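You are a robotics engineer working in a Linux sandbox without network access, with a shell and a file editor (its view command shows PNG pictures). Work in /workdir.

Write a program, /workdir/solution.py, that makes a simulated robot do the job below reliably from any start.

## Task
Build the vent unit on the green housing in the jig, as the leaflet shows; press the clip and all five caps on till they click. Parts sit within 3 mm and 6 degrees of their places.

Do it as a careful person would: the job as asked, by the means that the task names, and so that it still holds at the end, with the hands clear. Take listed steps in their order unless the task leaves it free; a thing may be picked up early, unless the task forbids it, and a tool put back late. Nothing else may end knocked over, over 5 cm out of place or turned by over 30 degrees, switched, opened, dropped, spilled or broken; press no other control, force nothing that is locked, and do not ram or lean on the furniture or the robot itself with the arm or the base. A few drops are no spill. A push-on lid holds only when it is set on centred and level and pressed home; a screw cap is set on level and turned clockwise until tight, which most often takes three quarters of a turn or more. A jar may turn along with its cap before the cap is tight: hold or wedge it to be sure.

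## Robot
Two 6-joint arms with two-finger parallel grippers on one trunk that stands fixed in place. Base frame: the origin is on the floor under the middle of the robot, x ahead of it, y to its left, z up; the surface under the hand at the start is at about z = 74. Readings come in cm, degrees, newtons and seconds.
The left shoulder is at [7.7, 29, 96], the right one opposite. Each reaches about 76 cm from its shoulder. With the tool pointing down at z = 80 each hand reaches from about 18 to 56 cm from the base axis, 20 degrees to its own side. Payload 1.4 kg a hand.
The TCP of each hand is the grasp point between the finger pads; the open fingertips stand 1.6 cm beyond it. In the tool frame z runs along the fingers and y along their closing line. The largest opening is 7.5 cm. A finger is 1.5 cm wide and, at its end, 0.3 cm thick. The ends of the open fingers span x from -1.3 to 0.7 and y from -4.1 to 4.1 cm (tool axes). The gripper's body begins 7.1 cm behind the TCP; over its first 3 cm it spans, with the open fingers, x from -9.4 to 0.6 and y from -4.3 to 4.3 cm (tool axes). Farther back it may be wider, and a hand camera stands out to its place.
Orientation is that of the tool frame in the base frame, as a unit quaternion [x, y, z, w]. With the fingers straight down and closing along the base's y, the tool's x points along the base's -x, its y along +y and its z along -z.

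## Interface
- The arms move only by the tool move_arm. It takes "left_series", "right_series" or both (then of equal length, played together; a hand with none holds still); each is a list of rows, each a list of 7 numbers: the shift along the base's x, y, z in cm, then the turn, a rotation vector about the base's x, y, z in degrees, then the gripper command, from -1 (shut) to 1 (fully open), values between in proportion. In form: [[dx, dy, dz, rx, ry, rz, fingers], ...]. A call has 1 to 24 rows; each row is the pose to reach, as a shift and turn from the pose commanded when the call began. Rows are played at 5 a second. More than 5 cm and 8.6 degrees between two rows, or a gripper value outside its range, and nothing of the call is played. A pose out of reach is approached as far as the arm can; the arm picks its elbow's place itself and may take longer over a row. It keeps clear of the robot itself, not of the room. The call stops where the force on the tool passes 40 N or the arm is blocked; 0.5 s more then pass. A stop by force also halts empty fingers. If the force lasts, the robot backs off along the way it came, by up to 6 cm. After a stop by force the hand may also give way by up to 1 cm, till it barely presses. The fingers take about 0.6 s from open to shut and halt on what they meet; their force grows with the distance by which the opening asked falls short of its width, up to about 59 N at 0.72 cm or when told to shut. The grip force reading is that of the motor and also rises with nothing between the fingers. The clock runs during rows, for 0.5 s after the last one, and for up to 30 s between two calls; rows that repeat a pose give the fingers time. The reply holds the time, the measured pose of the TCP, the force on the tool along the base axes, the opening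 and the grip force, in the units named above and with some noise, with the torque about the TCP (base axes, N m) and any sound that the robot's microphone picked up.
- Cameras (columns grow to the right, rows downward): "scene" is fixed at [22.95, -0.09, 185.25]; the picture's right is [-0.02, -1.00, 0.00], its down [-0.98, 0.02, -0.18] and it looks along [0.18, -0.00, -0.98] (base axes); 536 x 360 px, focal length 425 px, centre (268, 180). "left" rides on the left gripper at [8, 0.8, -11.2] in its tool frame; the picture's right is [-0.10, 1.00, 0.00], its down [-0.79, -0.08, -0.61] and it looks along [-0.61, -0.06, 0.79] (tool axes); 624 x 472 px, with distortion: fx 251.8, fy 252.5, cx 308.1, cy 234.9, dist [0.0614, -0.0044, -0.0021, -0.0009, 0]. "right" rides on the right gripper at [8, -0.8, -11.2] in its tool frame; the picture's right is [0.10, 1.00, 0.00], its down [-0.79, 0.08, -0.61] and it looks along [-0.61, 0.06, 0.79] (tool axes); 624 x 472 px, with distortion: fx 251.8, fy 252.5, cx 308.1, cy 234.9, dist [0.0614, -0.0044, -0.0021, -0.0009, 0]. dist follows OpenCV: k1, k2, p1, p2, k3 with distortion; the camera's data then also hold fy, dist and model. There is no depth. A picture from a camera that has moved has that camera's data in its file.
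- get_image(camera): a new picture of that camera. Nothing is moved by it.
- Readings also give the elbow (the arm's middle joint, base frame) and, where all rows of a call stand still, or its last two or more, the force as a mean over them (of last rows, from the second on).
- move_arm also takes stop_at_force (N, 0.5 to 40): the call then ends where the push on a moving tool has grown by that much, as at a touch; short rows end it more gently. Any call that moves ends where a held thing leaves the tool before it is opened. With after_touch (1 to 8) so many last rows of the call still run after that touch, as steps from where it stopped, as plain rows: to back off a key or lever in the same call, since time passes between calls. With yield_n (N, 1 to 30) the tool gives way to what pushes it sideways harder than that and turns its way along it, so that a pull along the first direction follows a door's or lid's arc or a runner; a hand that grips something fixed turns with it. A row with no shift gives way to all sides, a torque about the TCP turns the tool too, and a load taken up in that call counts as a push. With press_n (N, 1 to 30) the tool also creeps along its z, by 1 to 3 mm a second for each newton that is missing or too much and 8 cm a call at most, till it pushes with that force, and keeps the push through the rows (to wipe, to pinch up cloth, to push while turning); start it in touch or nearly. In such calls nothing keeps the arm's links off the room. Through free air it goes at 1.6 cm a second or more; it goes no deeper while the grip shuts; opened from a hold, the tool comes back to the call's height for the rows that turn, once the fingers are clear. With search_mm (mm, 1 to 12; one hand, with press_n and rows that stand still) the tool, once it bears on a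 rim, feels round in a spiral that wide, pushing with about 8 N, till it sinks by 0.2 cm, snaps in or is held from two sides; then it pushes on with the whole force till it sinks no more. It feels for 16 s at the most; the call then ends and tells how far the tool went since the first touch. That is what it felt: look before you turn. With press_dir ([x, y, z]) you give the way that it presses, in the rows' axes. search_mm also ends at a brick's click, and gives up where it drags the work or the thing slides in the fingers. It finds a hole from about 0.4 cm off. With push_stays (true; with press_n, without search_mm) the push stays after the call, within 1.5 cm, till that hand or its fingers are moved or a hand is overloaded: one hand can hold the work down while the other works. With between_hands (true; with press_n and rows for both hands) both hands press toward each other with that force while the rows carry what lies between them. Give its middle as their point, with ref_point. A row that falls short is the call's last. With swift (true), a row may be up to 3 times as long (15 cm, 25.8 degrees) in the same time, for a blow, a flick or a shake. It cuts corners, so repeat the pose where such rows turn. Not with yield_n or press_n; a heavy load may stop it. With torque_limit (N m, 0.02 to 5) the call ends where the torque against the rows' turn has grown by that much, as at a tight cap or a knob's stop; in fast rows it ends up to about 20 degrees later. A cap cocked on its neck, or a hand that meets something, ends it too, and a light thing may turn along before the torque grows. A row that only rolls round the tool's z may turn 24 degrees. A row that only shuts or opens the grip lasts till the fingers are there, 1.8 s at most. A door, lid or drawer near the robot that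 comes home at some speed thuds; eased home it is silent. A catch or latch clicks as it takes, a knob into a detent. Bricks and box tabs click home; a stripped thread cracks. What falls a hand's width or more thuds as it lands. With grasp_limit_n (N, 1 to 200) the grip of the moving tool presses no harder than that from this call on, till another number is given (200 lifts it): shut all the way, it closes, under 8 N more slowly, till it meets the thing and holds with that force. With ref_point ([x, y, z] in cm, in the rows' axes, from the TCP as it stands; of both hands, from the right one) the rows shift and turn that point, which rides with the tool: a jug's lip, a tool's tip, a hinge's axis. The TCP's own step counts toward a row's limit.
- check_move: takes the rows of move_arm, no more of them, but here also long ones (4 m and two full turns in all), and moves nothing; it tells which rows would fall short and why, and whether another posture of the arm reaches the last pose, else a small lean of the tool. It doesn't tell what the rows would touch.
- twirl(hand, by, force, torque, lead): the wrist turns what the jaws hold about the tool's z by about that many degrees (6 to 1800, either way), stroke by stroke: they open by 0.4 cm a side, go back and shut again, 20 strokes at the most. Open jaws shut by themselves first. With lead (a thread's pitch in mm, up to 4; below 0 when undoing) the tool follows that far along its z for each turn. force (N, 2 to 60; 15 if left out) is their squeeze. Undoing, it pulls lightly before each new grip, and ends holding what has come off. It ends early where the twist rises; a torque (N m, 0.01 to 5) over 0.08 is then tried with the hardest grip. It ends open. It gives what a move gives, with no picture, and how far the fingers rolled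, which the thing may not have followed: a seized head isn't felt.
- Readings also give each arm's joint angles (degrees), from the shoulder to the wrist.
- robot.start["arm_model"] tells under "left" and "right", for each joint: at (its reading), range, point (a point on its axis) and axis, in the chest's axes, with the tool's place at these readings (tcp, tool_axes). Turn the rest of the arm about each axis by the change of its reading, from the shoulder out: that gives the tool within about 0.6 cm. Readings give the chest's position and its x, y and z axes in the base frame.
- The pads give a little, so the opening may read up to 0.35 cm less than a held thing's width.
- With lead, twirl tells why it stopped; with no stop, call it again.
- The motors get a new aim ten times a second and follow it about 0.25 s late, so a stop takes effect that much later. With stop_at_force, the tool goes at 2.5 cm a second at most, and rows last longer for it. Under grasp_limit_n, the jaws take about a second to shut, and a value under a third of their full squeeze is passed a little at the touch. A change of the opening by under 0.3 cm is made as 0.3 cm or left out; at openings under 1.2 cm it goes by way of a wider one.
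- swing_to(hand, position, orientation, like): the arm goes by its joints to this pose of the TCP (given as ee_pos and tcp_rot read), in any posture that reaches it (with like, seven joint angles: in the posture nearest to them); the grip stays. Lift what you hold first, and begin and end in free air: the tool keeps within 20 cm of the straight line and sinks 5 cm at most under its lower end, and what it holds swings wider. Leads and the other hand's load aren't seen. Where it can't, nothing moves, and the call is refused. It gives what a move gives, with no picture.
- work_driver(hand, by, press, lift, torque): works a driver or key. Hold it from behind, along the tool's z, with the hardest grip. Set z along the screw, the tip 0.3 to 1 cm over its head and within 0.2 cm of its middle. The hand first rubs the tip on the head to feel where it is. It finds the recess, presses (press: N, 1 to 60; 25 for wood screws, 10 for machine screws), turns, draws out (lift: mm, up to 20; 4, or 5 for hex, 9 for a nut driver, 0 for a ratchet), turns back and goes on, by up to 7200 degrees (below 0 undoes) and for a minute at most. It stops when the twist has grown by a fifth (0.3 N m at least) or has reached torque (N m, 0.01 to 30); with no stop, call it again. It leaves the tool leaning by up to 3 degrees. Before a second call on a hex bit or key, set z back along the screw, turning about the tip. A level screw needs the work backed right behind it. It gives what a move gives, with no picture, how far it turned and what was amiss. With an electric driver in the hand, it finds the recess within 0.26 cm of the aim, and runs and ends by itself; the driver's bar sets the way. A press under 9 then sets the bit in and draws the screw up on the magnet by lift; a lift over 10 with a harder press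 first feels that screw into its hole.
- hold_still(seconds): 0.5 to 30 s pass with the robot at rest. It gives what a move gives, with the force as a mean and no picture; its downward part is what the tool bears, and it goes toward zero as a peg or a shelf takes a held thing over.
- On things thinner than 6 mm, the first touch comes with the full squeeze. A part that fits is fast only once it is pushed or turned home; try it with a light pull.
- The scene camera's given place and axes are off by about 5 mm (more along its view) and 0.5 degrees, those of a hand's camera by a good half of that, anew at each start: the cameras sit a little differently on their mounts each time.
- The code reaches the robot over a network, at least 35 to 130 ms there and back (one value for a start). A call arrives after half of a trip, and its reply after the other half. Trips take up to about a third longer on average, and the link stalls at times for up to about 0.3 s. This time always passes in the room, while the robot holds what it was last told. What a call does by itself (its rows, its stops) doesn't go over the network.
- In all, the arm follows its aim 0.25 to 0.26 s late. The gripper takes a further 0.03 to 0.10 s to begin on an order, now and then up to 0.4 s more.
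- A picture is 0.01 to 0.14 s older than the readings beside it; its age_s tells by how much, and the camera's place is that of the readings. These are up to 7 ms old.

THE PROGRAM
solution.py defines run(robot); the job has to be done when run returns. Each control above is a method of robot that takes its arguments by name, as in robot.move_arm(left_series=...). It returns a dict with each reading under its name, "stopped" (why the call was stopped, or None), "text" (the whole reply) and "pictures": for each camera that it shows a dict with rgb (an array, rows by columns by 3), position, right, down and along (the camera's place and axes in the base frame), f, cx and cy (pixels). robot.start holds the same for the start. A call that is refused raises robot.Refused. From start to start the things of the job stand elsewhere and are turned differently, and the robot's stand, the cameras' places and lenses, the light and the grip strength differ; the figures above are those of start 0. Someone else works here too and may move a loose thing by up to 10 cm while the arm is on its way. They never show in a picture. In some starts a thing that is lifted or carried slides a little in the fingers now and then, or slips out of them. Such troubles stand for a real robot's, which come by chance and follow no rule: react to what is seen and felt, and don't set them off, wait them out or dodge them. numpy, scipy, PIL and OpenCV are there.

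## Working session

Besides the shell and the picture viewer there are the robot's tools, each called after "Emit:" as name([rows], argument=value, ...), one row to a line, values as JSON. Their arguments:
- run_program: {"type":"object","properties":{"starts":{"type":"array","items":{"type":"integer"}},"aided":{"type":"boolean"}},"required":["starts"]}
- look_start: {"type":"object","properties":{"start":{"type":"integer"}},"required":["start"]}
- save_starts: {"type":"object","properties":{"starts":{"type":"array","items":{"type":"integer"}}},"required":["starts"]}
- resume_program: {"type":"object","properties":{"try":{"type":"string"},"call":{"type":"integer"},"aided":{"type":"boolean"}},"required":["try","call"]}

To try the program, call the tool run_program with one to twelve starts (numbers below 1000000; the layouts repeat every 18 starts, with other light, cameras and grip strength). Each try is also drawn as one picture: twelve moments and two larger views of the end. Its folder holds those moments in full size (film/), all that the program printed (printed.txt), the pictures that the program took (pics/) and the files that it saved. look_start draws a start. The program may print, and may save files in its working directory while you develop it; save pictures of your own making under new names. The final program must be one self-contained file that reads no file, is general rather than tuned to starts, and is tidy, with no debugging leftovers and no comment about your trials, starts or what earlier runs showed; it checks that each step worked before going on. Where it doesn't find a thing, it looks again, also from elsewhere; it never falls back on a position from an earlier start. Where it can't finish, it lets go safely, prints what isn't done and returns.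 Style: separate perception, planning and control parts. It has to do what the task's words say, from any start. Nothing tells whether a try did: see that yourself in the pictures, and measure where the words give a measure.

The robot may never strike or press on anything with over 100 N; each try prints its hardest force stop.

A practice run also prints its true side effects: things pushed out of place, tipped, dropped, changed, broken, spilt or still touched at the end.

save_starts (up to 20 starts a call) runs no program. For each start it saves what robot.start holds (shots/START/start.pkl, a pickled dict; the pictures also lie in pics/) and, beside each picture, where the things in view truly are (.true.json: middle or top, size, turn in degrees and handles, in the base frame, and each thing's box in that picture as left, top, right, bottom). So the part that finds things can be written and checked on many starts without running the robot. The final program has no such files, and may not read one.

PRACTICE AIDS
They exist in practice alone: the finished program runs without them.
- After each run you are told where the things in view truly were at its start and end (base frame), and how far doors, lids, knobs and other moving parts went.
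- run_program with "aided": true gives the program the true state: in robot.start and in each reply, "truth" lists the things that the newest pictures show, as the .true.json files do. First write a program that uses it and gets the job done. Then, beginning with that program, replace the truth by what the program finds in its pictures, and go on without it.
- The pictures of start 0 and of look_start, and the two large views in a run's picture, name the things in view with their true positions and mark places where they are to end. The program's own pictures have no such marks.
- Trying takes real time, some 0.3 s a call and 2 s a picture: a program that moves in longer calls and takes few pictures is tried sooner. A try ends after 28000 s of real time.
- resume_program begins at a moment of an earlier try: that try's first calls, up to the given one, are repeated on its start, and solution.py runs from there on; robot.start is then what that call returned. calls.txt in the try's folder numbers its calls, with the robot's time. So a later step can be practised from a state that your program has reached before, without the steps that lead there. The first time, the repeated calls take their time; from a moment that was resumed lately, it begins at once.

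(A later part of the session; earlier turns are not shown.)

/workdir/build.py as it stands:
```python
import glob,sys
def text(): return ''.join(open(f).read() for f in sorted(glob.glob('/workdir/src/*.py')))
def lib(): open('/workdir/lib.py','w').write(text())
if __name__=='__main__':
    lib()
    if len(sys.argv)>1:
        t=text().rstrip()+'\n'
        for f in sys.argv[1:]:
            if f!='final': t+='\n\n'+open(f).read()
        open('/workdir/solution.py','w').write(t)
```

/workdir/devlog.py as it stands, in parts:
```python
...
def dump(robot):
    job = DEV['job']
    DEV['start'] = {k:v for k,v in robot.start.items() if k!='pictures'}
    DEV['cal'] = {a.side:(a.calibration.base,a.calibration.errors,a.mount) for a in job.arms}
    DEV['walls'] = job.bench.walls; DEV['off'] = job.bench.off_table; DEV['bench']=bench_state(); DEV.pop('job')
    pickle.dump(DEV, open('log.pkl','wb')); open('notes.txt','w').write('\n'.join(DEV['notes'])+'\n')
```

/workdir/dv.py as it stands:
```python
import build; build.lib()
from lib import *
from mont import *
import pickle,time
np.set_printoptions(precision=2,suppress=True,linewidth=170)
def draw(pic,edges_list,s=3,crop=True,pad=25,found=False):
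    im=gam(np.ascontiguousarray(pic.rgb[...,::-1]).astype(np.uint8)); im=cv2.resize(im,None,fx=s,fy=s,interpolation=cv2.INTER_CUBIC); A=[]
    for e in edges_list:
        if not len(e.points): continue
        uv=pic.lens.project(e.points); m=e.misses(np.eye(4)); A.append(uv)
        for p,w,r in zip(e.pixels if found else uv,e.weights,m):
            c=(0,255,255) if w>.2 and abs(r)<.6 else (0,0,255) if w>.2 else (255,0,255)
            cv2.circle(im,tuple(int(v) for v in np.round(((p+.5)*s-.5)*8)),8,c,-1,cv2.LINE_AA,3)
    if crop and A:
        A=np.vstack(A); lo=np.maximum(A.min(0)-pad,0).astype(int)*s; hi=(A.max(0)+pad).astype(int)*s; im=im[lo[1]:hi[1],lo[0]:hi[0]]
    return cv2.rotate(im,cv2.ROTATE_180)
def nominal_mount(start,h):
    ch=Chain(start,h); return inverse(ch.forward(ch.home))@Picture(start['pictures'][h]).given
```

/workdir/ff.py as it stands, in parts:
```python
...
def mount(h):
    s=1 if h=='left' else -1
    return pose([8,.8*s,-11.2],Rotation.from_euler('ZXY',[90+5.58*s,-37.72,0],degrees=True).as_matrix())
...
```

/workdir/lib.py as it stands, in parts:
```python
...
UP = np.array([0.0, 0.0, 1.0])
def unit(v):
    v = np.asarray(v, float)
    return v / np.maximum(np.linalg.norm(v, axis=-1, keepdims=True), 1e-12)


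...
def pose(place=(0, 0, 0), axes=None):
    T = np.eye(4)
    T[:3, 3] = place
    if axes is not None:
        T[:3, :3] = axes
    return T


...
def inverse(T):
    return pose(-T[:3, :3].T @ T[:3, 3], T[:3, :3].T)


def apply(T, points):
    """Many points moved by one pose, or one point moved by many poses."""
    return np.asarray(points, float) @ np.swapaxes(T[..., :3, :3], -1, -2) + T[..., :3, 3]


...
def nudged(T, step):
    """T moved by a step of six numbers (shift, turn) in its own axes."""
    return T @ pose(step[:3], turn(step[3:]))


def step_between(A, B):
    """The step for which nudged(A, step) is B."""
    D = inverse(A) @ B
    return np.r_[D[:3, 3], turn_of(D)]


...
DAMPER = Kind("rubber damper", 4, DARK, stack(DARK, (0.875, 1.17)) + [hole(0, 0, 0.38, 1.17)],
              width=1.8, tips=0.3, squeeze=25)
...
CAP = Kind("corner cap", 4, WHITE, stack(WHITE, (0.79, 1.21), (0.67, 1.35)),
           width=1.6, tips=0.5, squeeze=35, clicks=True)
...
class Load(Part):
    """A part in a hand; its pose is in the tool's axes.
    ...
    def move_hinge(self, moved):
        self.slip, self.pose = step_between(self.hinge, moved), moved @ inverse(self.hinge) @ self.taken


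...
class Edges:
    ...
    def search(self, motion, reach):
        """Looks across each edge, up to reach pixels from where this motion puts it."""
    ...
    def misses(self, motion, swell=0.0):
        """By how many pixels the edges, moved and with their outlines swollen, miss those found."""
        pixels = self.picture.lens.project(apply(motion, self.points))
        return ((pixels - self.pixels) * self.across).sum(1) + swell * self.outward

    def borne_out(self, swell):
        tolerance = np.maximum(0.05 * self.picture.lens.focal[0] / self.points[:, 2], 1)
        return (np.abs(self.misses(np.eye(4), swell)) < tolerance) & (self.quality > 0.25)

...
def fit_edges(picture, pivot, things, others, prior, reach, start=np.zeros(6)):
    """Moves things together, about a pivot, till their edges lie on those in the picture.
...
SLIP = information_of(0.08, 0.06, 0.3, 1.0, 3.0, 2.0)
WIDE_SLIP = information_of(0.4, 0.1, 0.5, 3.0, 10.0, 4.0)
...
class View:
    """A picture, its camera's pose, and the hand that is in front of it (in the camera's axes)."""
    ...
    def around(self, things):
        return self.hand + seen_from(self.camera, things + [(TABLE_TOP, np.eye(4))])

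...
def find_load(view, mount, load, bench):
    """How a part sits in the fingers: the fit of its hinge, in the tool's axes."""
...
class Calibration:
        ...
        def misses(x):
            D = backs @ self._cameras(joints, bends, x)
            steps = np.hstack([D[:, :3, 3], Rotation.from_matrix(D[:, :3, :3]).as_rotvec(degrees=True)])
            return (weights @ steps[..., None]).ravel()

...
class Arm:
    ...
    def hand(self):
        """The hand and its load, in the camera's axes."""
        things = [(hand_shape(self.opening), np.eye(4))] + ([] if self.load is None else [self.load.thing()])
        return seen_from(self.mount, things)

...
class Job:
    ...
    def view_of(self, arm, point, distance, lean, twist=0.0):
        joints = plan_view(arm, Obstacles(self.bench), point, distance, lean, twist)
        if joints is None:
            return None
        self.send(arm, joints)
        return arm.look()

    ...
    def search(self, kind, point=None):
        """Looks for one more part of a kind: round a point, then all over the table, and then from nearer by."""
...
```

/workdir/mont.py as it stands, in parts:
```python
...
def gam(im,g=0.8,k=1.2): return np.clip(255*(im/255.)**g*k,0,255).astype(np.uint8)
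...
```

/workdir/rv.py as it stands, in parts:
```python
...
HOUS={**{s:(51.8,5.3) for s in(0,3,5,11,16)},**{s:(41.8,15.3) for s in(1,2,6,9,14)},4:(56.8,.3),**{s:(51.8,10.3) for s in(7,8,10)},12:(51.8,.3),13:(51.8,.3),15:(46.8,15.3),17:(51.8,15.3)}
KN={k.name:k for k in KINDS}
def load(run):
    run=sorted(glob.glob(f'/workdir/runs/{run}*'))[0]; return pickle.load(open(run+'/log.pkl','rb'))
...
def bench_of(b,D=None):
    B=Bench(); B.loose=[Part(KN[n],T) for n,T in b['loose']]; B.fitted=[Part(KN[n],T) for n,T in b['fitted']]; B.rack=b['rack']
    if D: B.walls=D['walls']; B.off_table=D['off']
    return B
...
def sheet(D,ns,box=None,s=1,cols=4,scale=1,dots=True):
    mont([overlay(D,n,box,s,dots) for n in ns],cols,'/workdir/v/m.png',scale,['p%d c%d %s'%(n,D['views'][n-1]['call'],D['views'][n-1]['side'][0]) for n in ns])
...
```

View /workdir/runs/029_start18/film.png

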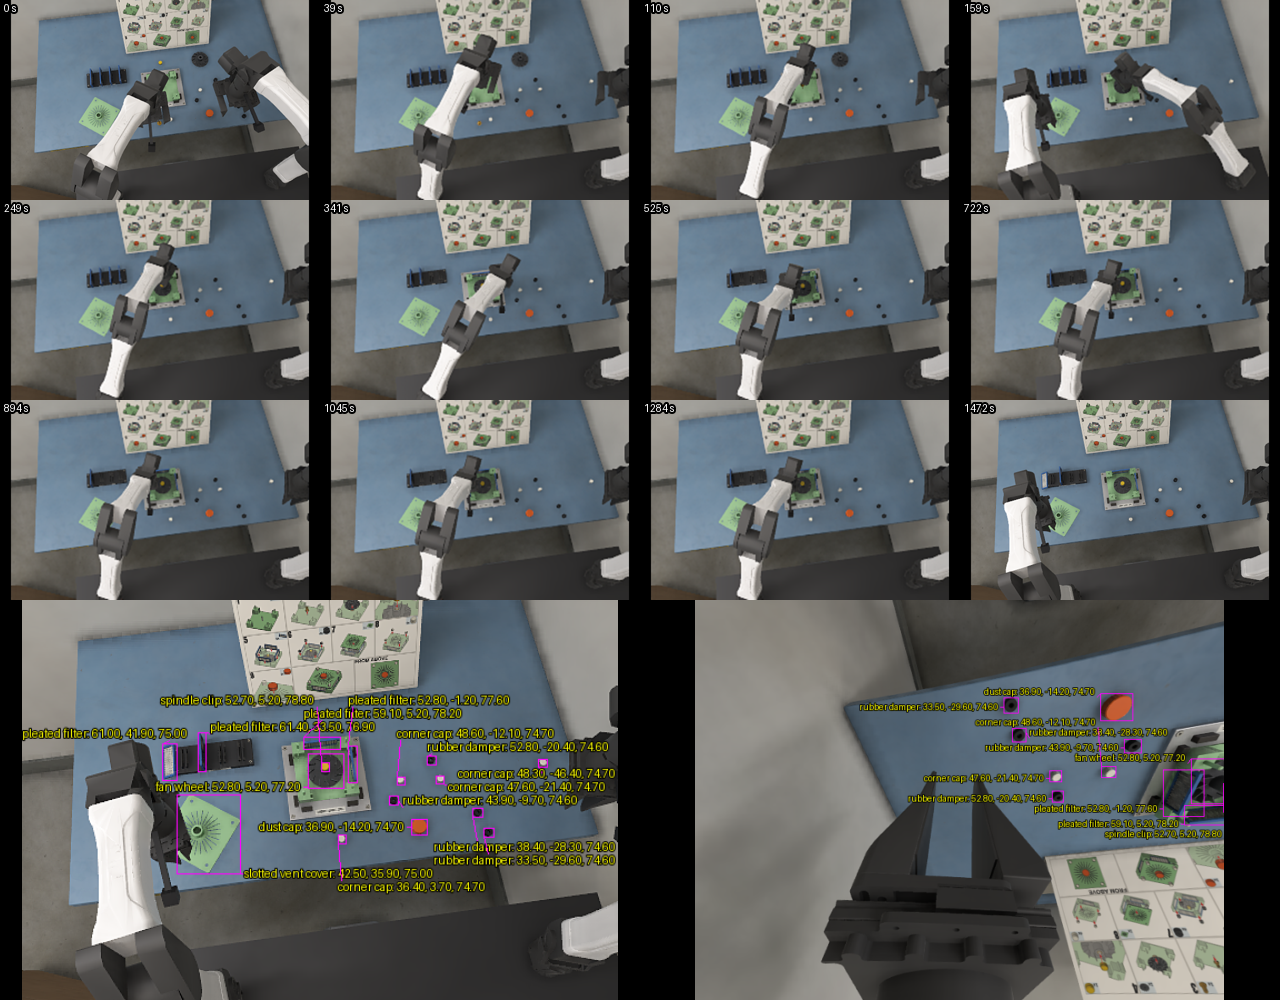

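```bash
cd /workdir; cat t20.py; python3 - <<'EOF'
from rv import *
D=load('029_start18')
sheet(D,[46,47,54,55,56,57],(190,150,450,370),2,3,1)
for n in (46,47,48,54,55,56,57,58,59):
    v=D['views'][n-1]; print(n,[(t['name'][:8],t['centre'],t.get('tilt')) for t in v['truth'] if 'filter' in t['name'] or 'hous' in t['name'] or 'clip' in t['name']])
print(D['views'][55]['truth'][0])
EOF
```

```text
from rv import *
D=load(sys.argv[1]); a,b=int(sys.argv[2]),int(sys.argv[3]); name=sys.argv[4] if len(sys.argv)>4 else None
H=np.array(HOUS[int(glob.glob(f'runs/{sys.argv[1]}*')[0].split('start')[1])%18]+(74,))
ch={s:Chain(D['start'],s) for s in('left','right')}
for m in D['moves']:
    if a<=m['call']<=b:
        r=m['rows']; c=ch[m['side']]; lead=(c.forward(r[-1])-c.forward(m['joints']))[:3,3]
        T=[t for t in m['reply'].get('truth') or [] if name and name in t['name']]; T=sorted(T,key=lambda t:np.linalg.norm(np.array(t['centre'])-H-m['tool'][:3,3]))[:1]
        print(m['call'],m['side'][0],len(r),'tool',m['tool'][:3,3],'lead',lead,'F',m['reply'][m['side']+'_contact_force'],'w',m['reply'][m['side']+'_gripper_width'],*[(np.array(t['centre'])-H,t.get('tilt')) for t in T],m['options'] or '',m['reply']['stopped'] or '')
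46 [('pleated ', [60.8, 38.0, 76.9], 0), ('pleated ', [60.8, 33.5, 76.9], 0), ('pleated ', [58.2, 5.3, 76.9], 0), ('pleated ', [51.8, -1.0, 80.8], 0), ('spindle ', [51.9, 5.3, 78.2], 0), ('vent hou', [51.9, 5.3, 77.4], 0)]
47 [('pleated ', [60.8, 38.0, 76.9], 0), ('pleated ', [60.8, 33.5, 76.9], 0), ('pleated ', [58.2, 5.3, 76.9], 0), ('pleated ', [52.1, -1.0, 80.3], 4), ('spindle ', [51.9, 5.3, 78.2], 0), ('vent hou', [51.9, 5.3, 77.4], 0)]
48 [('pleated ', [60.8, 38.0, 76.9], 0), ('pleated ', [60.8, 33.5, 76.9], 0), ('pleated ', [58.1, 5.5, 79.5], 5), ('pleated ', [51.7, -0.9, 80.3], 8), ('spindle ', [51.7, 5.5, 80.3], 5), ('vent hou', [51.8, 5.5, 79.5], 5)]
54 [('pleated ', [60.8, 38.0, 76.9], 0), ('pleated ', [52.0, 11.3, 81.8], 1), ('pleated ', [58.2, 5.2, 76.9], 0), ('pleated ', [51.8, -1.1, 76.9], 0), ('spindle ', [51.8, 5.3, 78.2], 0), ('vent hou', [51.8, 5.3, 77.4], 0)]
55 [('pleated ', [60.8, 38.0, 76.9], 0), ('pleated ', [51.9, 11.6, 80.4], 4), ('pleated ', [58.2, 5.2, 76.9], 0), ('pleated ', [51.8, -1.1, 76.9], 0), ('spindle ', [51.8, 5.3, 78.2], 0), ('vent hou', [51.8, 5.3, 77.4], 0)]
56 [('pleated ', [60.8, 38.0, 76.9], 0), ('pleated ', [51.3, 12.1, 80.4], 9), ('pleated ', [57.9, 5.9, 78.7], 9), ('pleated ', [51.7, -0.5, 77.4], 9), ('spindle ', [51.5, 5.7, 79.6], 9), ('vent hou', [51.6, 5.8, 78.8], 9)]
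57 [('pleated ', [60.8, 38.0, 76.9], 0), ('pleated ', [51.7, 11.9, 80.6], 7), ('pleated ', [58.3, 5.7, 79.3], 8), ('pleated ', [52.0, -0.7, 78.1], 8), ('spindle ', [51.9, 5.5, 80.2], 8), ('vent hou', [51.9, 5.6, 79.4], 8)]
58 [('pleated ', [60.8, 38.0, 76.9], 0), ('pleated ', [52.0, 11.6, 80.6], 10), ('pleated ', [59.2, 5.2, 78.2], 5), ('pleated ', [52.9, -1.2, 77.6], 5), ('spindle ', [52.8, 5.2, 78.8], 5), ('vent hou', [52.9, 5.2, 78.1], 5)]
59 [('pleated ', [60.8, 38.0, 76.9], 0), ('pleated ', [51.7, 11.6, 80.6], 7), ('pleated ', [59.2, 5.2, 78.2], 5), ('pleated ', [52.9, -1.2, 77.6], 5), ('spindle ', [52.8, 5.2, 78.8], 5), ('vent hou', [52.9, 5.2, 78.1], 5)]
{'name': 'brass bush', 'centre': [51.6, 5.9, 77.8], 'size': [2.0, 2.0, 2.5], 'yaw': 97.0, 'tilt': 9, 'foot_top_z': [76.4, 79.3]}
```

View /workdir/v/m.png

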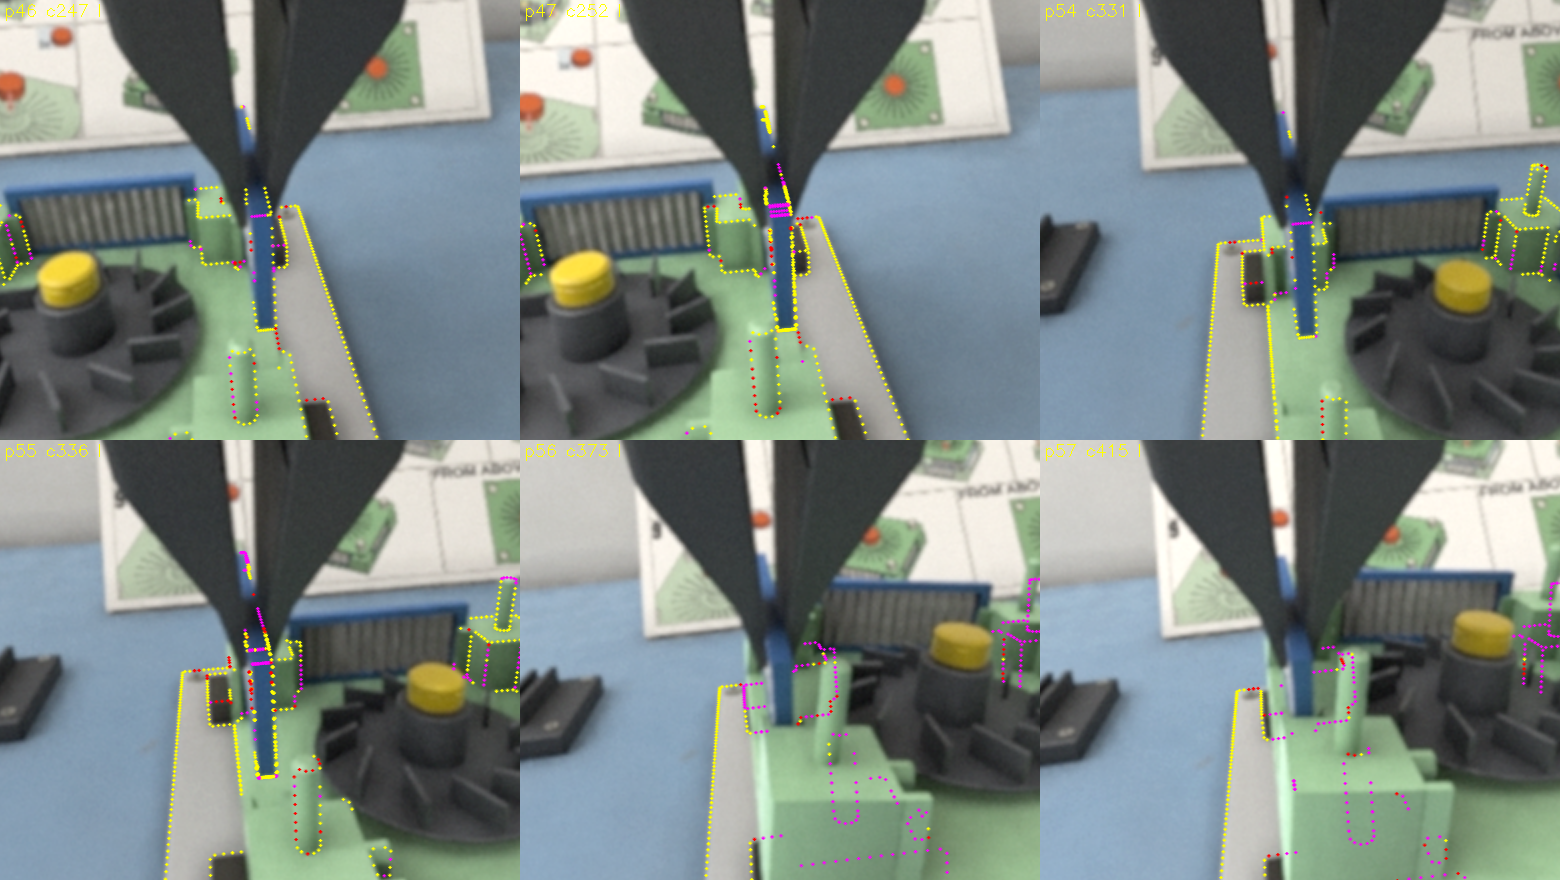

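```bash
cd /workdir; cat t33.py; python3 t33.py 025 028 029 2>&1 | head -60; grep -h "load " runs/02[589]*/notes.txt | wc -l; python3 - <<'EOF'
import glob,re
import numpy as np
for d in sorted(glob.glob('/workdir/runs/02[589]*')):
    t=open(d+'/notes.txt').read()
    for part in t.split('=== seat ')[1:]:
        k=int(part.split()[0]); o=[]
        for l in part.split('\n'):
            m=re.search(r'p(\d+) t\d+\]   load (\S+) \d+ \[(.*?)\]',l)
            if m:
                s=np.array(m[3].split(),float); o.append((m[1],m[2],s))
        if any(abs(s[4])>2.5 or abs(s[0])>.3 for _,_,s in o[:2]): print(d[-11:],k,' | '.join('p%s %s x%.2f z%.2f pitch %.1f'%(p,q,s[0],s[2],s[4]) for p,q,s in o[:4]))
EOF
```

```text
"""slides in free air: first load fits after a take with unusual slip"""
import sys,glob,re,numpy as np
for a in sys.argv[1:]:
  for d in sorted(glob.glob(f'runs/{a}*')):
    name='';o=[];k=0
    for l in open(d+'/notes.txt'):
        m=re.search(r'\] ([a-z ]+) cost',l)
        if m: name=m[1]
        if '  take ' in l: k=0
        m=re.search(r'\[(c\d+) (p\d+).*  load (\S+) \d+ \[(.*?)\] moved \[(.*?)\]',l)
        if m:
            k+=1; s=np.array(m[4].split(),float); mv=np.array(m[5].split(),float)
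            if k<=2 and (np.linalg.norm(mv)>(0.55 if k==1 else 0.2) or abs(s[4])>5): o.append('   %s %s %s k%d %s slip %s'%(m[1],m[2],name,k,m[3],s))
    if o: print(d[5:],*o,sep='\n')
025_start13
   c225 p47 filter k2 0.15/0.70 slip [ 0.11 -0.02  0.12 -0.05  0.49  1.  ]
025_start4
   c311 p62 filter k1 0.81/0.88 slip [-0.44  0.03  0.3  -0.4   1.21 -0.35]
   c317 p63 filter k2 0.95/0.98 slip [-0.1   0.02 -0.03 -0.05  4.34 -0.18]
028_start21
   c565 p97 cover k1 0.85/0.87 slip [-0.06 -0.01 -0.85 -0.44 -0.54  0.01]
028_start30
   c203 p40 filter k2 0.81/0.94 slip [-0.01  0.01 -0.27 -0.07  4.12 -0.17]
028_start32
   c729 p117 corner cap k1 0.93/0.97 slip [ 0.25 -0.01 -0.34 -0.02  6.53 -0.  ]
   c735 p118 corner cap k2 0.98/1.00 slip [ 0.23 -0.   -0.29 -0.74  6.63  0.07]
029_start18
   c252 p47 filter k2 0.81/0.89 slip [-0.05  0.   -0.05 -0.82  5.36 -0.32]
   c336 p55 filter k2 0.63/0.86 slip [-0.02  0.   -0.08 -0.73  7.21 -0.81]
1242
025_start13 9 p80 0.86/0.65 x0.12 z-0.03 pitch -2.5 | p81 0.88/0.57 x0.12 z-0.02 pitch -1.4 | p82 0.81/0.78 x0.03 z0.10 pitch 0.9
/025_start4 6 p62 0.81/0.88 x-0.44 z0.30 pitch 1.2 | p63 0.95/0.98 x-0.10 z-0.03 pitch 4.3 | p64 0.79/0.78 x0.08 z-0.10 pitch 3.8 | p65 0.95/0.81 x0.01 z-0.08 pitch 3.9
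/025_start4 9 p82 0.71/0.52 x0.09 z0.02 pitch 2.5 | p83 0.78/0.48 x0.17 z-0.06 pitch 0.3 | p84 0.89/0.54 x0.12 z-0.04 pitch -1.6 | p85 0.80/0.81 x-0.01 z0.08 pitch 1.1
028_start21 16 p130 0.94/0.97 x-0.03 z-0.08 pitch -3.3 | p131 0.93/0.96 x-0.04 z-0.07 pitch -3.1 | p132 0.97/0.99 x-0.04 z-0.08 pitch -3.3
028_start26 3 p37 0.98/0.98 x-0.07 z-0.28 pitch 2.6 | p38 0.98/0.98 x-0.08 z-0.27 pitch 2.7 | p39 0.72/0.85 x0.03 z-0.23 pitch 0.5 | p40 0.98/0.98 x-0.06 z-0.28 pitch 2.2
028_start26 4 p48 0.61/0.81 x0.01 z0.05 pitch 3.1 | p49 0.61/0.84 x0.05 z-0.01 pitch -0.1 | p50 0.18/0.90 x0.00 z0.02 pitch 0.2 | p51 0.20/0.83 x-0.00 z0.02 pitch 0.1
028_start30 3 p39 0.71/0.81 x-0.22 z-0.05 pitch 2.0 | p40 0.81/0.94 x-0.01 z-0.27 pitch 4.1 | p41 0.89/0.96 x0.05 z-0.22 pitch 2.7 | p42 0.71/0.81 x0.05 z-0.22 pitch 2.5
028_start32 8 p74 0.82/0.79 x0.03 z-0.16 pitch -4.2 | p75 0.97/0.80 x0.00 z-0.11 pitch -4.1 | p76 0.83/0.85 x-0.03 z-0.01 pitch 1.5
028_start32 15 p117 0.93/0.97 x0.25 z-0.34 pitch 6.5 | p118 0.98/1.00 x0.23 z-0.29 pitch 6.6 | p119 0.73/0.83 x0.08 z-0.07 pitch -0.2
028_start33 0 p19 0.87/0.80 x0.01 z0.01 pitch -2.2 | p20 0.88/0.82 x0.02 z0.01 pitch -2.6 | p21 0.85/0.77 x0.03 z0.00 pitch -2.6 | p22 0.88/0.81 x0.06 z-0.03 pitch -0.8
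028_start33 1 p28 0.67/0.83 x0.34 z0.00 pitch -0.3 | p29 0.83/0.87 x0.34 z-0.00 pitch -0.4 | p30 0.61/0.70 x0.32 z0.00 pitch -0.3 | p31 0.65/0.73 x0.31 z-0.00 pitch -0.2
029_start18 4 p46 0.70/0.86 x0.07 z-0.10 pitch -0.2 | p47 0.81/0.89 x-0.05 z-0.05 pitch 5.4 | p48 0.03/0.59 x0.05 z-0.15 pitch 0.6 | p49 0.69/0.76 x-0.03 z0.02 pitch -1.9
029_start18 5 p54 0.66/0.85 x0.12 z-0.11 pitch -0.2 | p55 0.63/0.86 x-0.02 z-0.08 pitch 7.2 | p56 0.01/0.45 x-0.02 z-0.08 pitch 7.2 | p57 0.01/0.42 x-0.02 z-0.08 pitch 7.2
029_start19 8 p73 0.97/0.79 x0.10 z0.08 pitch -2.8 | p74 0.97/0.85 x0.13 z0.08 pitch 0.7 | p75 0.91/0.84 x0.01 z0.29 pitch 0.8
```

```bash
cd /workdir; python3 build.py; cat dv.py | head -30; cat > t41.py <<'EOF'
from rv import *
import lib
D=load('029_start18')
def load_of(v):
    k=KN[v['load'][0]]; L=Load(k,v['taken'],None); moved=v['load'][1]@inverse(v['taken'])@L.hinge; L.move_hinge(moved); return L
if __name__=='__main__':
  ims=[]
  for n in (54,55,47):
    v=D['views'][n-1]; view=view_of(v,False); L=load_of(v); B=bench_of(v['bench'])
    rf=lib.robust_fit
    def spy(misses,w,start,prior,scale,rounds=4):
        x,I=rf(misses,w,start,prior,scale,rounds); print('   scale %.1f'%scale,x.round(2),'sd',np.sqrt(np.diag(np.linalg.inv(I))).round(2)); return x,I
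    lib.robust_fit=spy
    f=lib.find_load(view,v['mount'],L,B); lib.robust_fit=rf
    print(n,f.score,step_between(L.hinge,f.pose))
    e=f.edges; P=apply(inverse(v['taken'])@L.hinge@inverse(f.pose)@v['mount'],e.points)
    if n==55:
        for p,w,m,a,s in zip(P,e.weights,e.misses(np.eye(4)),e.across,e.stuffs.T): print(p.round(2),'w %.2f miss %.1f'%(w,m),a.round(1),s)
    im=gam(cv2.imdecode(v['png'],1)[...,::-1].copy()); im=cv2.rotate(im,cv2.ROTATE_180)[190:330,285:345]; ims.append(cv2.resize(im,None,fx=6,fy=6,interpolation=cv2.INTER_CUBIC))
  cv2.imwrite('v/m.png',np.hstack(ims))
EOF
python3 t41.py
```

```text
import build; build.lib()
from lib import *
from mont import *
import pickle,time
np.set_printoptions(precision=2,suppress=True,linewidth=170)
def draw(pic,edges_list,s=3,crop=True,pad=25,found=False):
    im=gam(np.ascontiguousarray(pic.rgb[...,::-1]).astype(np.uint8)); im=cv2.resize(im,None,fx=s,fy=s,interpolation=cv2.INTER_CUBIC); A=[]
    for e in edges_list:
        if not len(e.points): continue
        uv=pic.lens.project(e.points); m=e.misses(np.eye(4)); A.append(uv)
        for p,w,r in zip(e.pixels if found else uv,e.weights,m):
            c=(0,255,255) if w>.2 and abs(r)<.6 else (0,0,255) if w>.2 else (255,0,255)
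            cv2.circle(im,tuple(int(v) for v in np.round(((p+.5)*s-.5)*8)),8,c,-1,cv2.LINE_AA,3)
    if crop and A:
        A=np.vstack(A); lo=np.maximum(A.min(0)-pad,0).astype(int)*s; hi=(A.max(0)+pad).astype(int)*s; im=im[lo[1]:hi[1],lo[0]:hi[0]]
    return cv2.rotate(im,cv2.ROTATE_180)
def nominal_mount(start,h):
    ch=Chain(start,h); return inverse(ch.forward(ch.home))@Picture(start['pictures'][h]).given
   scale 4.4 [ 0.05  0.02 -0.06 -0.08  1.03  0.68 -0.04] sd [0.27 0.05 0.25 0.91 2.5  1.13 0.29]
   scale 2.8 [ 0.07  0.03 -0.08 -0.1   0.2   0.86 -0.05] sd [0.23 0.05 0.2  0.81 1.83 1.   0.28]
   scale 1.9 [ 0.09  0.03 -0.09 -0.16  0.07  0.86 -0.05] sd [0.21 0.04 0.18 0.71 1.52 0.94 0.26]
   scale 1.4 [ 0.11  0.01 -0.1  -0.28 -0.24  0.34 -0.05] sd [0.19 0.04 0.17 0.61 1.37 0.74 0.25]
   scale 0.8 [ 0.12  0.01 -0.11 -0.3  -0.25  0.37 -0.05] sd [0.17 0.03 0.15 0.51 1.14 0.61 0.23]
54 0.8490566037735849 [ 0.12  0.01 -0.11 -0.3  -0.25  0.37]
   scale 4.4 [ 0.03  0.01 -0.03 -0.08  0.4   0.32 -0.03] sd [0.27 0.05 0.25 0.92 2.45 1.24 0.29]
   scale 2.8 [ 0.05  0.01 -0.05 -0.12  0.27  0.34 -0.03] sd [0.24 0.05 0.22 0.83 2.07 1.15 0.28]
   scale 1.9 [ 0.08  0.01 -0.08 -0.17 -0.06  0.28 -0.03] sd [0.22 0.05 0.19 0.73 1.7  1.02 0.27]
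   scale 1.4 [ 0.1   0.   -0.09 -0.22 -0.23  0.09 -0.02] sd [0.19 0.04 0.16 0.61 1.3  0.72 0.25]
   scale 0.8 [ 0.12 -0.   -0.11 -0.21 -0.24  0.1  -0.03] sd [0.16 0.03 0.14 0.52 1.02 0.61 0.23]
   scale 8.8 [ 0.01  0.01  0.01 -0.03  0.75  0.35 -0.01] sd [0.29 0.06 0.28 0.97 2.77 1.48 0.3 ]
   scale 6.1 [ 0.01  0.02 -0.   -0.04  0.86  0.53 -0.02] sd [0.28 0.05 0.26 0.95 2.64 1.29 0.29]
   scale 4.4 [ 0.03  0.01 -0.03 -0.06  0.41  0.34 -0.03] sd [0.27 0.05 0.25 0.92 2.49 1.28 0.29]
   scale 2.8 [ 0.05  0.01 -0.05 -0.13  0.19  0.24 -0.03] sd [0.24 0.05 0.22 0.83 2.07 1.18 0.28]
   scale 1.9 [ 0.08  0.   -0.08 -0.18 -0.11  0.16 -0.03] sd [0.22 0.04 0.19 0.73 1.69 0.93 0.27]
   scale 1.4 [ 0.1  -0.   -0.09 -0.2  -0.22  0.02 -0.  ] sd [0.18 0.03 0.16 0.61 1.2  0.68 0.25]
   scale 0.8 [ 0.12 -0.   -0.11 -0.19 -0.24  0.04 -0.  ] sd [0.15 0.03 0.13 0.52 0.91 0.58 0.23]
   scale 8.8 [ 0.01  0.01 -0.01 -0.03  0.41  0.12 -0.01] sd [0.29 0.06 0.28 0.99 2.81 1.56 0.3 ]
   scale 6.1 [-0.    0.02  0.01 -0.03  0.87  0.43 -0.02] sd [0.28 0.05 0.26 0.95 2.62 1.31 0.29]
   scale 4.4 [ 0.03  0.01 -0.04 -0.06  0.43  0.44 -0.03] sd [0.27 0.05 0.25 0.91 2.51 1.25 0.29]
   scale 2.8 [ 0.05  0.01 -0.05 -0.13  0.23  0.3  -0.03] sd [0.24 0.05 0.22 0.82 2.06 1.11 0.28]
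   scale 1.9 [ 0.08  0.01 -0.08 -0.19 -0.08  0.21 -0.03] sd [0.22 0.04 0.19 0.72 1.69 0.96 0.27]
   scale 1.4 [ 0.1   0.   -0.09 -0.19 -0.26  0.06 -0.  ] sd [0.19 0.04 0.16 0.61 1.3  0.7  0.25]
   scale 0.8 [ 0.12 -0.   -0.11 -0.2  -0.24  0.06 -0.  ] sd [0.16 0.03 0.14 0.52 1.01 0.59 0.23]
   scale 8.8 [ 0.01  0.03 -0.03 -0.09  4.13  0.64 -0.01] sd [0.4  0.08 0.36 2.49 5.73 2.09 0.3 ]
   scale 6.1 [ 0.02  0.05 -0.06  0.04  5.15  1.04 -0.02] sd [0.38 0.08 0.36 2.18 5.28 1.71 0.29]
   scale 4.4 [-0.04  0.01  0.01 -0.35  4.42 -0.37 -0.01] sd [0.36 0.08 0.36 1.91 4.88 1.84 0.29]
   scale 2.8 [-0.01  0.01 -0.05 -0.39  4.97 -0.14 -0.02] sd [0.33 0.07 0.34 1.44 4.18 1.5  0.29]
   scale 1.9 [ 0.04  0.01 -0.05 -0.3   2.34 -0.09 -0.02] sd [0.33 0.07 0.33 1.11 3.87 1.35 0.28]
   scale 1.4 [-0.02  0.02  0.02 -0.49  0.91 -0.05  0.01] sd [0.22 0.04 0.19 0.78 1.49 0.74 0.25]
   scale 0.8 [ 0.14 -0.   -0.12 -0.32 -0.3  -0.01  0.04] sd [0.18 0.03 0.15 0.61 1.11 0.66 0.23]
   scale 8.8 [-0.04  0.01  0.04 -0.26  3.4  -0.28  0.  ] sd [0.41 0.09 0.39 2.53 6.93 2.57 0.3 ]
   scale 6.1 [-0.02  0.01 -0.02 -0.43  4.76 -0.39 -0.  ] sd [0.38 0.09 0.35 2.19 4.89 2.34 0.29]
   scale 4.4 [ 0.03  0.05 -0.1  -0.2   6.23  0.86 -0.02] sd [0.34 0.07 0.31 1.82 3.67 1.42 0.29]
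   scale 2.8 [ 0.02  0.07 -0.1  -0.2   6.83  1.09 -0.03] sd [0.32 0.06 0.32 1.33 3.51 1.16 0.28]
   scale 1.9 [ 0.08  0.07 -0.19 -0.06  8.14  1.24 -0.05] sd [0.25 0.05 0.24 1.02 2.33 0.84 0.27]
   scale 1.4 [ 0.01  0.02 -0.1  -0.73  6.98 -0.25 -0.02] sd [0.31 0.07 0.33 0.9  3.24 1.44 0.26]
   scale 0.8 [-0.    0.02 -0.09 -0.86  6.81 -0.33 -0.01] sd [0.31 0.07 0.33 0.76 3.18 1.33 0.24]
   scale 8.8 [ 0.01  0.   -0.01 -0.08  0.37  0.07  0.  ] sd [0.4  0.09 0.36 2.49 5.61 2.49 0.3 ]
   scale 6.1 [-0.02  0.04  0.02 -0.04  2.65  0.85 -0.01] sd [0.38 0.08 0.34 2.17 4.57 1.79 0.3 ]
   scale 4.4 [-0.03  0.01 -0.01 -0.37  4.65 -0.2  -0.01] sd [0.35 0.08 0.33 1.89 4.27 1.73 0.29]
   scale 2.8 [-0.    0.01 -0.07 -0.37  6.02 -0.28 -0.02] sd [0.3  0.07 0.29 1.42 3.22 1.31 0.29]
   scale 1.9 [ 0.    0.01 -0.09 -0.43  6.68 -0.33 -0.03] sd [0.24 0.05 0.23 1.1  2.1  1.08 0.28]
   scale 1.4 [-0.02  0.   -0.07 -0.64  6.95 -0.73 -0.01] sd [0.19 0.04 0.17 0.77 1.39 0.69 0.25]
   scale 0.8 [-0.02  0.   -0.08 -0.73  7.21 -0.81  0.01] sd [0.14 0.03 0.12 0.63 0.83 0.51 0.23]
55 0.8571428571428571 [-0.02  0.   -0.08 -0.73  7.21 -0.81]
[-4.2  -0.25  0.12] w 0.65 miss 0.4 [-1.   0.1] [10  2]
[-4.2  -0.25  0.37] w 1.00 miss 0.3 [-1.   0.1] [10  2]
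[-4.2  -0.25  0.62] w 1.00 miss 0.1 [-1.   0.1] [10  2]
[-4.2  -0.25  0.87] w 1.00 miss 0.0 [-1.   0.1] [10  2]
[-4.2  -0.25  1.12] w 1.00 miss -0.1 [-1.   0.1] [10  2]
[-4.2  -0.25  1.37] w 0.99 miss -0.4 [-1.   0.1] [10  2]
[-4.2  -0.25  1.62] w 0.99 miss -0.4 [-1.   0.1] [10  2]
[-4.2  -0.25  1.87] w 0.79 miss -0.6 [-1.   0.1] [10  2]
[-4.2  -0.25  2.12] w 0.79 miss -0.3 [-1.   0.1] [10  2]
[-4.2  -0.25  2.37] w 0.75 miss -0.5 [-1.   0.1] [10  2]
[-4.2  -0.25  2.62] w 0.75 miss -0.9 [-1.   0.1] [10  2]
[-4.2  -0.25  2.87] w 0.76 miss -1.0 [-1.   0.1] [10  2]
[-4.2  -0.25  3.37] w 0.82 miss 0.3 [-1.   0.1] [10  5]
[-4.2  -0.22 -0.  ] w 0.16 miss -0.0 [0.1 1. ] [ 2 10]
[-4.2  -0.16 -0.  ] w 0.63 miss 0.0 [0.1 1. ] [ 2 10]
[-4.2  -0.09 -0.  ] w 1.01 miss 0.0 [0.1 1. ] [ 2 10]
[-4.2  -0.03 -0.  ] w 1.01 miss 0.0 [0.1 1. ] [ 2 10]
[-4.2   0.03 -0.  ] w 1.01 miss -0.0 [0.1 1. ] [ 2 10]
[-4.2   0.09 -0.  ] w 1.01 miss 0.0 [0.1 1. ] [ 2 10]
[-4.2   0.16 -0.  ] w 0.65 miss 0.0 [0.1 1. ] [ 2 10]
[-4.2   0.22 -0.  ] w 0.17 miss -0.1 [0.1 1. ] [ 2 10]
[-4.2  -0.22  3.5 ] w 0.20 miss -0.1 [0.1 1. ] [10 10]
[-4.2  -0.16  3.5 ] w 0.23 miss -0.4 [0.1 1. ] [10 10]
[-4.2  -0.09  3.5 ] w 0.19 miss -0.5 [0.1 1. ] [10 10]
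[-4.2  -0.03  3.5 ] w 0.18 miss -0.6 [0.1 1. ] [10 10]
[-4.2   0.03  3.5 ] w 0.20 miss -0.1 [0.1 1. ] [10 10]
[-4.2   0.09  3.5 ] w 0.20 miss -0.0 [0.1 1. ] [10 10]
[-4.2   0.16  3.5 ] w 0.19 miss -0.1 [0.1 1. ] [10 10]
[-4.2   0.22  3.5 ] w 0.06 miss -0.3 [0.1 1. ] [10 10]
[-4.07 -0.25  3.5 ] w 0.91 miss 0.4 [-1.   0.3] [10  5]
[-3.82 -0.25  3.5 ] w 0.91 miss 0.5 [-1.   0.3] [10  5]
[-3.56 -0.25  3.5 ] w 0.85 miss 0.4 [-1.   0.3] [10  5]
[-3.31 -0.25  3.5 ] w 0.77 miss 0.4 [-1.   0.3] [10  5]
[-3.05 -0.25  3.5 ] w 0.60 miss 0.9 [-1.   0.3] [10  5]
[-2.8  -0.25  3.5 ] w 0.33 miss 1.6 [-1.   0.3] [10  5]
[ 2.8  -0.25  3.5 ] w 0.51 miss 0.1 [-1.   0.3] [10  1]
[ 3.05 -0.25  3.5 ] w 0.42 miss -0.0 [-1.   0.3] [10  1]
[ 3.31 -0.25  3.5 ] w 0.38 miss -0.2 [-1.   0.3] [10  1]
[ 3.56 -0.25  3.5 ] w 0.29 miss -0.3 [-1.   0.3] [10  1]
[ 3.82 -0.25  3.5 ] w 0.27 miss -0.4 [-1.   0.3] [10  1]
[-4.2   0.25  0.12] w 0.65 miss 0.1 [-1.   0.1] [ 2 10]
[-4.2   0.25  0.37] w 1.01 miss 0.3 [-1.   0.1] [ 2 10]
[-4.2   0.25  2.37] w 0.40 miss -0.8 [-1.   0.1] [11 10]
[-4.2   0.25  2.62] w 0.40 miss -0.8 [-1.   0.1] [11 10]
[-4.2   0.25  2.87] w 0.40 miss -0.6 [-1.   0.1] [11 10]
[-4.07  0.25 -0.  ] w 0.62 miss -0.0 [-1.   0.1] [ 2 10]
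[-3.82  0.25 -0.  ] w 1.01 miss -0.0 [-1.   0.1] [ 2 10]
[-3.05  0.25  3.5 ] w 0.37 miss -0.1 [-1.   0.2] [ 5 10]
[-2.8   0.25  3.5 ] w 0.07 miss -1.0 [-1.   0.2] [ 5 10]
[ 4.2  -0.22  3.5 ] w 0.26 miss 0.1 [0.1 1. ] [10  1]
[ 4.2  -0.16  3.5 ] w 0.15 miss 0.0 [0.1 1. ] [10  1]
[ 4.2  -0.09  3.5 ] w 0.03 miss 0.1 [0.1 1. ] [10  1]
[-3.7   0.26  2.47] w 0.40 miss -1.2 [-1.   0.1] [11 10]
[-3.7   0.26  2.72] w 0.40 miss -0.9 [-1.   0.1] [11 10]
[-2.81  0.26  3.09] w 0.39 miss 0.4 [-1.   0.2] [ 5 10]
[-2.55  0.26  3.09] w 0.28 miss 0.4 [-1.   0.2] [ 5 10]
   scale 4.4 [ 0.02  0.03 -0.07 -0.15  0.81  0.92 -0.03] sd [0.27 0.05 0.24 0.93 2.43 1.17 0.29]
   scale 2.8 [ 0.03  0.03 -0.07 -0.2   0.24  1.04 -0.03] sd [0.25 0.05 0.22 0.85 2.04 1.05 0.28]
   scale 1.9 [ 0.03  0.03 -0.06 -0.28  0.09  0.85 -0.  ] sd [0.22 0.05 0.18 0.75 1.54 1.03 0.27]
   scale 1.4 [ 0.04  0.   -0.08 -0.45 -0.12  0.44 -0.02] sd [0.19 0.03 0.16 0.65 1.29 0.67 0.26]
   scale 0.8 [ 0.06  0.   -0.09 -0.54 -0.18  0.46 -0.03] sd [0.18 0.03 0.15 0.55 1.15 0.54 0.24]
   scale 8.8 [ 0.01  0.01 -0.05 -0.05  0.92  0.48 -0.01] sd [0.29 0.06 0.27 0.98 2.71 1.53 0.3 ]
   scale 6.1 [ 0.01  0.02 -0.05 -0.1   0.91  0.71 -0.02] sd [0.28 0.05 0.25 0.97 2.54 1.34 0.29]
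   scale 4.4 [ 0.01  0.01 -0.05 -0.15  0.66  0.53 -0.02] sd [0.27 0.05 0.25 0.93 2.54 1.26 0.29]
   scale 2.8 [ 0.03  0.01 -0.07 -0.25  0.08  0.58 -0.02] sd [0.25 0.05 0.22 0.85 2.12 1.14 0.28]
   scale 1.9 [ 0.04  0.01 -0.07 -0.38 -0.05  0.46 -0.01] sd [0.21 0.04 0.18 0.75 1.58 0.92 0.27]
   scale 1.4 [ 0.04  0.01 -0.07 -0.45 -0.05  0.3   0.03] sd [0.19 0.03 0.16 0.64 1.29 0.61 0.25]
   scale 0.8 [ 0.05  0.01 -0.08 -0.52 -0.07  0.3   0.05] sd [0.17 0.03 0.15 0.55 1.1  0.5  0.23]
   scale 8.8 [ 0.01  0.01 -0.03 -0.05  0.92  0.41 -0.  ] sd [0.29 0.06 0.28 0.99 2.73 1.56 0.3 ]
   scale 6.1 [ 0.01  0.02 -0.05 -0.09  1.04  0.67 -0.02] sd [0.28 0.05 0.26 0.98 2.6  1.37 0.3 ]
   scale 4.4 [ 0.02  0.01 -0.05 -0.15  0.7   0.59 -0.02] sd [0.27 0.05 0.25 0.93 2.54 1.27 0.29]
   scale 2.8 [ 0.04  0.01 -0.08 -0.25  0.22  0.57 -0.02] sd [0.26 0.05 0.23 0.85 2.38 1.14 0.28]
   scale 1.9 [ 0.04  0.01 -0.07 -0.37 -0.04  0.47 -0.01] sd [0.22 0.04 0.18 0.75 1.6  0.91 0.27]
   scale 1.4 [ 0.04  0.   -0.07 -0.47 -0.06  0.3   0.03] sd [0.19 0.03 0.16 0.64 1.29 0.61 0.25]
   scale 0.8 [ 0.05  0.   -0.08 -0.54 -0.07  0.29  0.04] sd [0.17 0.03 0.15 0.54 1.11 0.49 0.23]
   scale 8.8 [-0.02  0.02 -0.06 -0.27  4.71  0.8  -0.01] sd [0.4  0.08 0.34 2.62 4.62 2.15 0.3 ]
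   scale 6.1 [-0.01  0.04 -0.06 -0.38  4.13  1.34 -0.02] sd [0.38 0.08 0.33 2.38 4.58 1.75 0.3 ]
   scale 4.4 [-0.05  0.01 -0.04 -0.53  4.06  0.11 -0.  ] sd [0.36 0.08 0.36 1.89 5.1  1.89 0.29]
   scale 2.8 [-0.04  0.01 -0.06 -0.69  5.13  0.17 -0.01] sd [0.33 0.07 0.34 1.42 3.98 1.5  0.28]
   scale 1.9 [-0.04  0.01 -0.07 -0.77  5.17  0.1  -0.  ] sd [0.32 0.07 0.33 1.1  3.5  1.36 0.28]
   scale 1.4 [-0.05  0.   -0.06 -0.75  5.19 -0.22  0.04] sd [0.18 0.03 0.15 0.8  1.09 0.67 0.25]
   scale 0.8 [ 0.02 -0.   -0.11 -0.72  4.99 -0.22  0.07] sd [0.18 0.03 0.15 0.64 0.96 0.52 0.23]
   scale 8.8 [-0.07  0.    0.01 -0.11  5.01 -0.05  0.  ] sd [0.41 0.09 0.36 2.6  5.26 2.62 0.3 ]
   scale 6.1 [-0.06  0.   -0.03 -0.27  5.12  0.03  0.  ] sd [0.38 0.09 0.31 2.2  3.89 2.38 0.3 ]
   scale 4.4 [-0.01  0.05 -0.09 -0.46  5.37  1.18 -0.02] sd [0.34 0.07 0.28 2.08 2.82 1.45 0.3 ]
   scale 2.8 [ 0.02  0.06 -0.14 -0.5   5.96  1.54 -0.04] sd [0.29 0.06 0.26 1.57 2.62 1.05 0.29]
   scale 1.9 [ 0.01  0.08 -0.13 -0.44  6.07  1.83 -0.05] sd [0.24 0.05 0.21 1.22 1.91 0.79 0.29]
   scale 1.4 [-0.02  0.01 -0.1  -0.8   5.55  0.01 -0.  ] sd [0.3  0.07 0.32 0.91 3.2  1.35 0.27]
   scale 0.8 [ 0.04  0.01 -0.09 -0.66  2.23  0.33  0.01] sd [0.3  0.06 0.3  0.75 3.94 1.18 0.25]
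   scale 8.8 [-0.01 -0.   -0.03 -0.11  0.02  0.32  0.  ] sd [0.41 0.09 0.36 2.67 5.51 2.62 0.3 ]
   scale 6.1 [-0.03  0.02 -0.05 -0.37  3.88  0.7  -0.01] sd [0.37 0.08 0.32 2.45 3.95 2.   0.3 ]
   scale 4.4 [-0.04  0.01 -0.06 -0.56  4.63  0.09 -0.  ] sd [0.35 0.07 0.31 1.93 3.96 1.69 0.29]
   scale 2.8 [-0.05  0.01 -0.06 -0.73  5.1  -0.03 -0.  ] sd [0.28 0.06 0.24 1.42 2.26 1.16 0.29]
   scale 1.9 [-0.04  0.01 -0.06 -0.81  5.19 -0.02 -0.  ] sd [0.23 0.05 0.2  1.08 1.68 0.86 0.28]
   scale 1.4 [-0.06  0.   -0.05 -0.81  5.3  -0.3   0.05] sd [0.18 0.03 0.14 0.77 0.99 0.6  0.24]
   scale 0.8 [-0.05  0.   -0.05 -0.82  5.36 -0.32  0.07] sd [0.16 0.02 0.12 0.61 0.78 0.46 0.22]
47 0.8928571428571429 [-0.05  0.   -0.05 -0.82  5.36 -0.32]
```

```bash
cd /workdir; cat > t42.py <<'EOF'
"""t42.py K : gathers all tries of in-hand fits, plain and with made-up slides"""
from rv import *
from t41 import load_of
import lib
def tries(view,mount,load,bench):
    back = inverse(mount)
    others = view.hand[:1] + View(view.picture, view.camera, []).around(bench.things())
    things = [(load.kind.shape, back @ load.taken)]
    depth = np.r_[load.doubt * unit((load.taken - mount)[:3, 3]) @ load.hinge[:3, :3], 0, 0, 0]
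    T = [(SLIP, load.slip, 8), (SLIP, np.zeros(6), 16), (SLIP, np.array([0, 0, -0.5, 0, 0, 0]), 16)]
    T += [(WIDE_SLIP, np.array([along, 0, along, 0, pitch, 0]), 16) for along, pitch in ((0, 0), (0, 12), (0, -12), (0.4, 0), (-0.4, 0), (-0.8, 0), (0, 25), (0, -25))]
    o=[]
    for prior, start, reach in T:
        prior = np.linalg.inv(np.linalg.inv(prior) + np.outer(depth, depth))
        f = fit_edges(view.picture, back @ load.hinge, things, others, prior, reach, start); e=f.edges
        o.append(dict(pose=mount@f.pose@inverse(load.hinge)@load.taken,slip=step_between(load.hinge,mount@f.pose),score=f.score,support=f.support,n=len(e.points),good=e.borne_out(0),q=e.quality,trust=e.trust,across=e.across,stuffs=e.stuffs))
    return o
def cases():
    for d in sorted(glob.glob('runs/02[589]*')):
        D=load(d[5:]); H=np.array(HOUS[int(d.split('start')[1])%18]+(74,)); k=0; last=None
        for v in D['views']:
            if not v['load']: k=0; continue
            k+=1
            if k>2 or not v['truth']: continue
            kind=KN[v['load'][0]]; tool=v['anchored']@inverse(v['mount']); c=apply(tool@v['load'][1],kind.height/2*UP)
            hs=[t for t in v['truth'] if t['name']=='vent housing']; H2=np.r_[hs[0]['centre'][:2],74] if hs else H
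            T=sorted([t for t in v['truth'] if kind.name.split()[-1] in t['name']],key=lambda t:np.linalg.norm(t['centre']-H-c))
            if T and np.linalg.norm(T[0]['centre']-H-c)<1.5 and hs and hs[0]['tilt']==0: yield d[5:],v,tool,np.array(T[0]['centre'])-H2,T[0]['tilt']
if __name__=='__main__':
    K=int(sys.argv[1]); rng=np.random.default_rng(K); R=[]; t=time.time()
    for i,(run,v,tool,c,tilt) in enumerate(cases()):
        kind=KN[v['load'][0]]
        if i%2!=K or (kind in (CAP,DAMPER) and i%8>1): continue
        view=view_of(v,False); B=bench_of(v['bench'])
        for slide in (np.zeros(6),np.array([rng.normal(0,.15),0,-rng.uniform(0,.9 if kind.tips>.6 else .45),0,rng.uniform(-9,9),0])):
            L=load_of(v)
            if slide.any():
                L=Load(kind,L.hinge@inverse(nudged(np.eye(4),slide))@inverse(L.hinge)@L.taken,None)
            R.append(dict(run=run,n=v['n'],kind=kind.name,tool=tool,c=c,tilt=tilt,slide=slide,taken=L.taken,tries=tries(view,v['mount'],L,B)))
    pickle.dump(R,open(f'/tmp/slides{K}.pkl','wb')); print(len(R),time.time()-t)
EOF
export OMP_NUM_THREADS=1 OPENBLAS_NUM_THREADS=1; (timeout 560 python3 t42.py 0 & timeout 560 python3 t42.py 1; wait); cat /tmp/a.txt
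```

```text
56 38.01596784591675
56 39.05155038833618
```

```bash
cd /workdir; python3 - <<'EOF'
s=open('t42.py').read()
s=s.replace("and hs and hs[0]['tilt']==0:","and (not hs or hs[0]['tilt']==0) and not (d.endswith('029_start18') and v['n']>55):").replace("H2=np.r_[hs[0]['centre'][:2],74] if hs else H","H2=H")
open('t42.py','w').write(s)
EOF
export OMP_NUM_THREADS=1 OPENBLAS_NUM_THREADS=1; (timeout 560 python3 t42.py 0 & timeout 560 python3 t42.py 1; wait); cat /tmp/a.txt
```

```text
430 255.00306296348572
430 255.67528367042542
```

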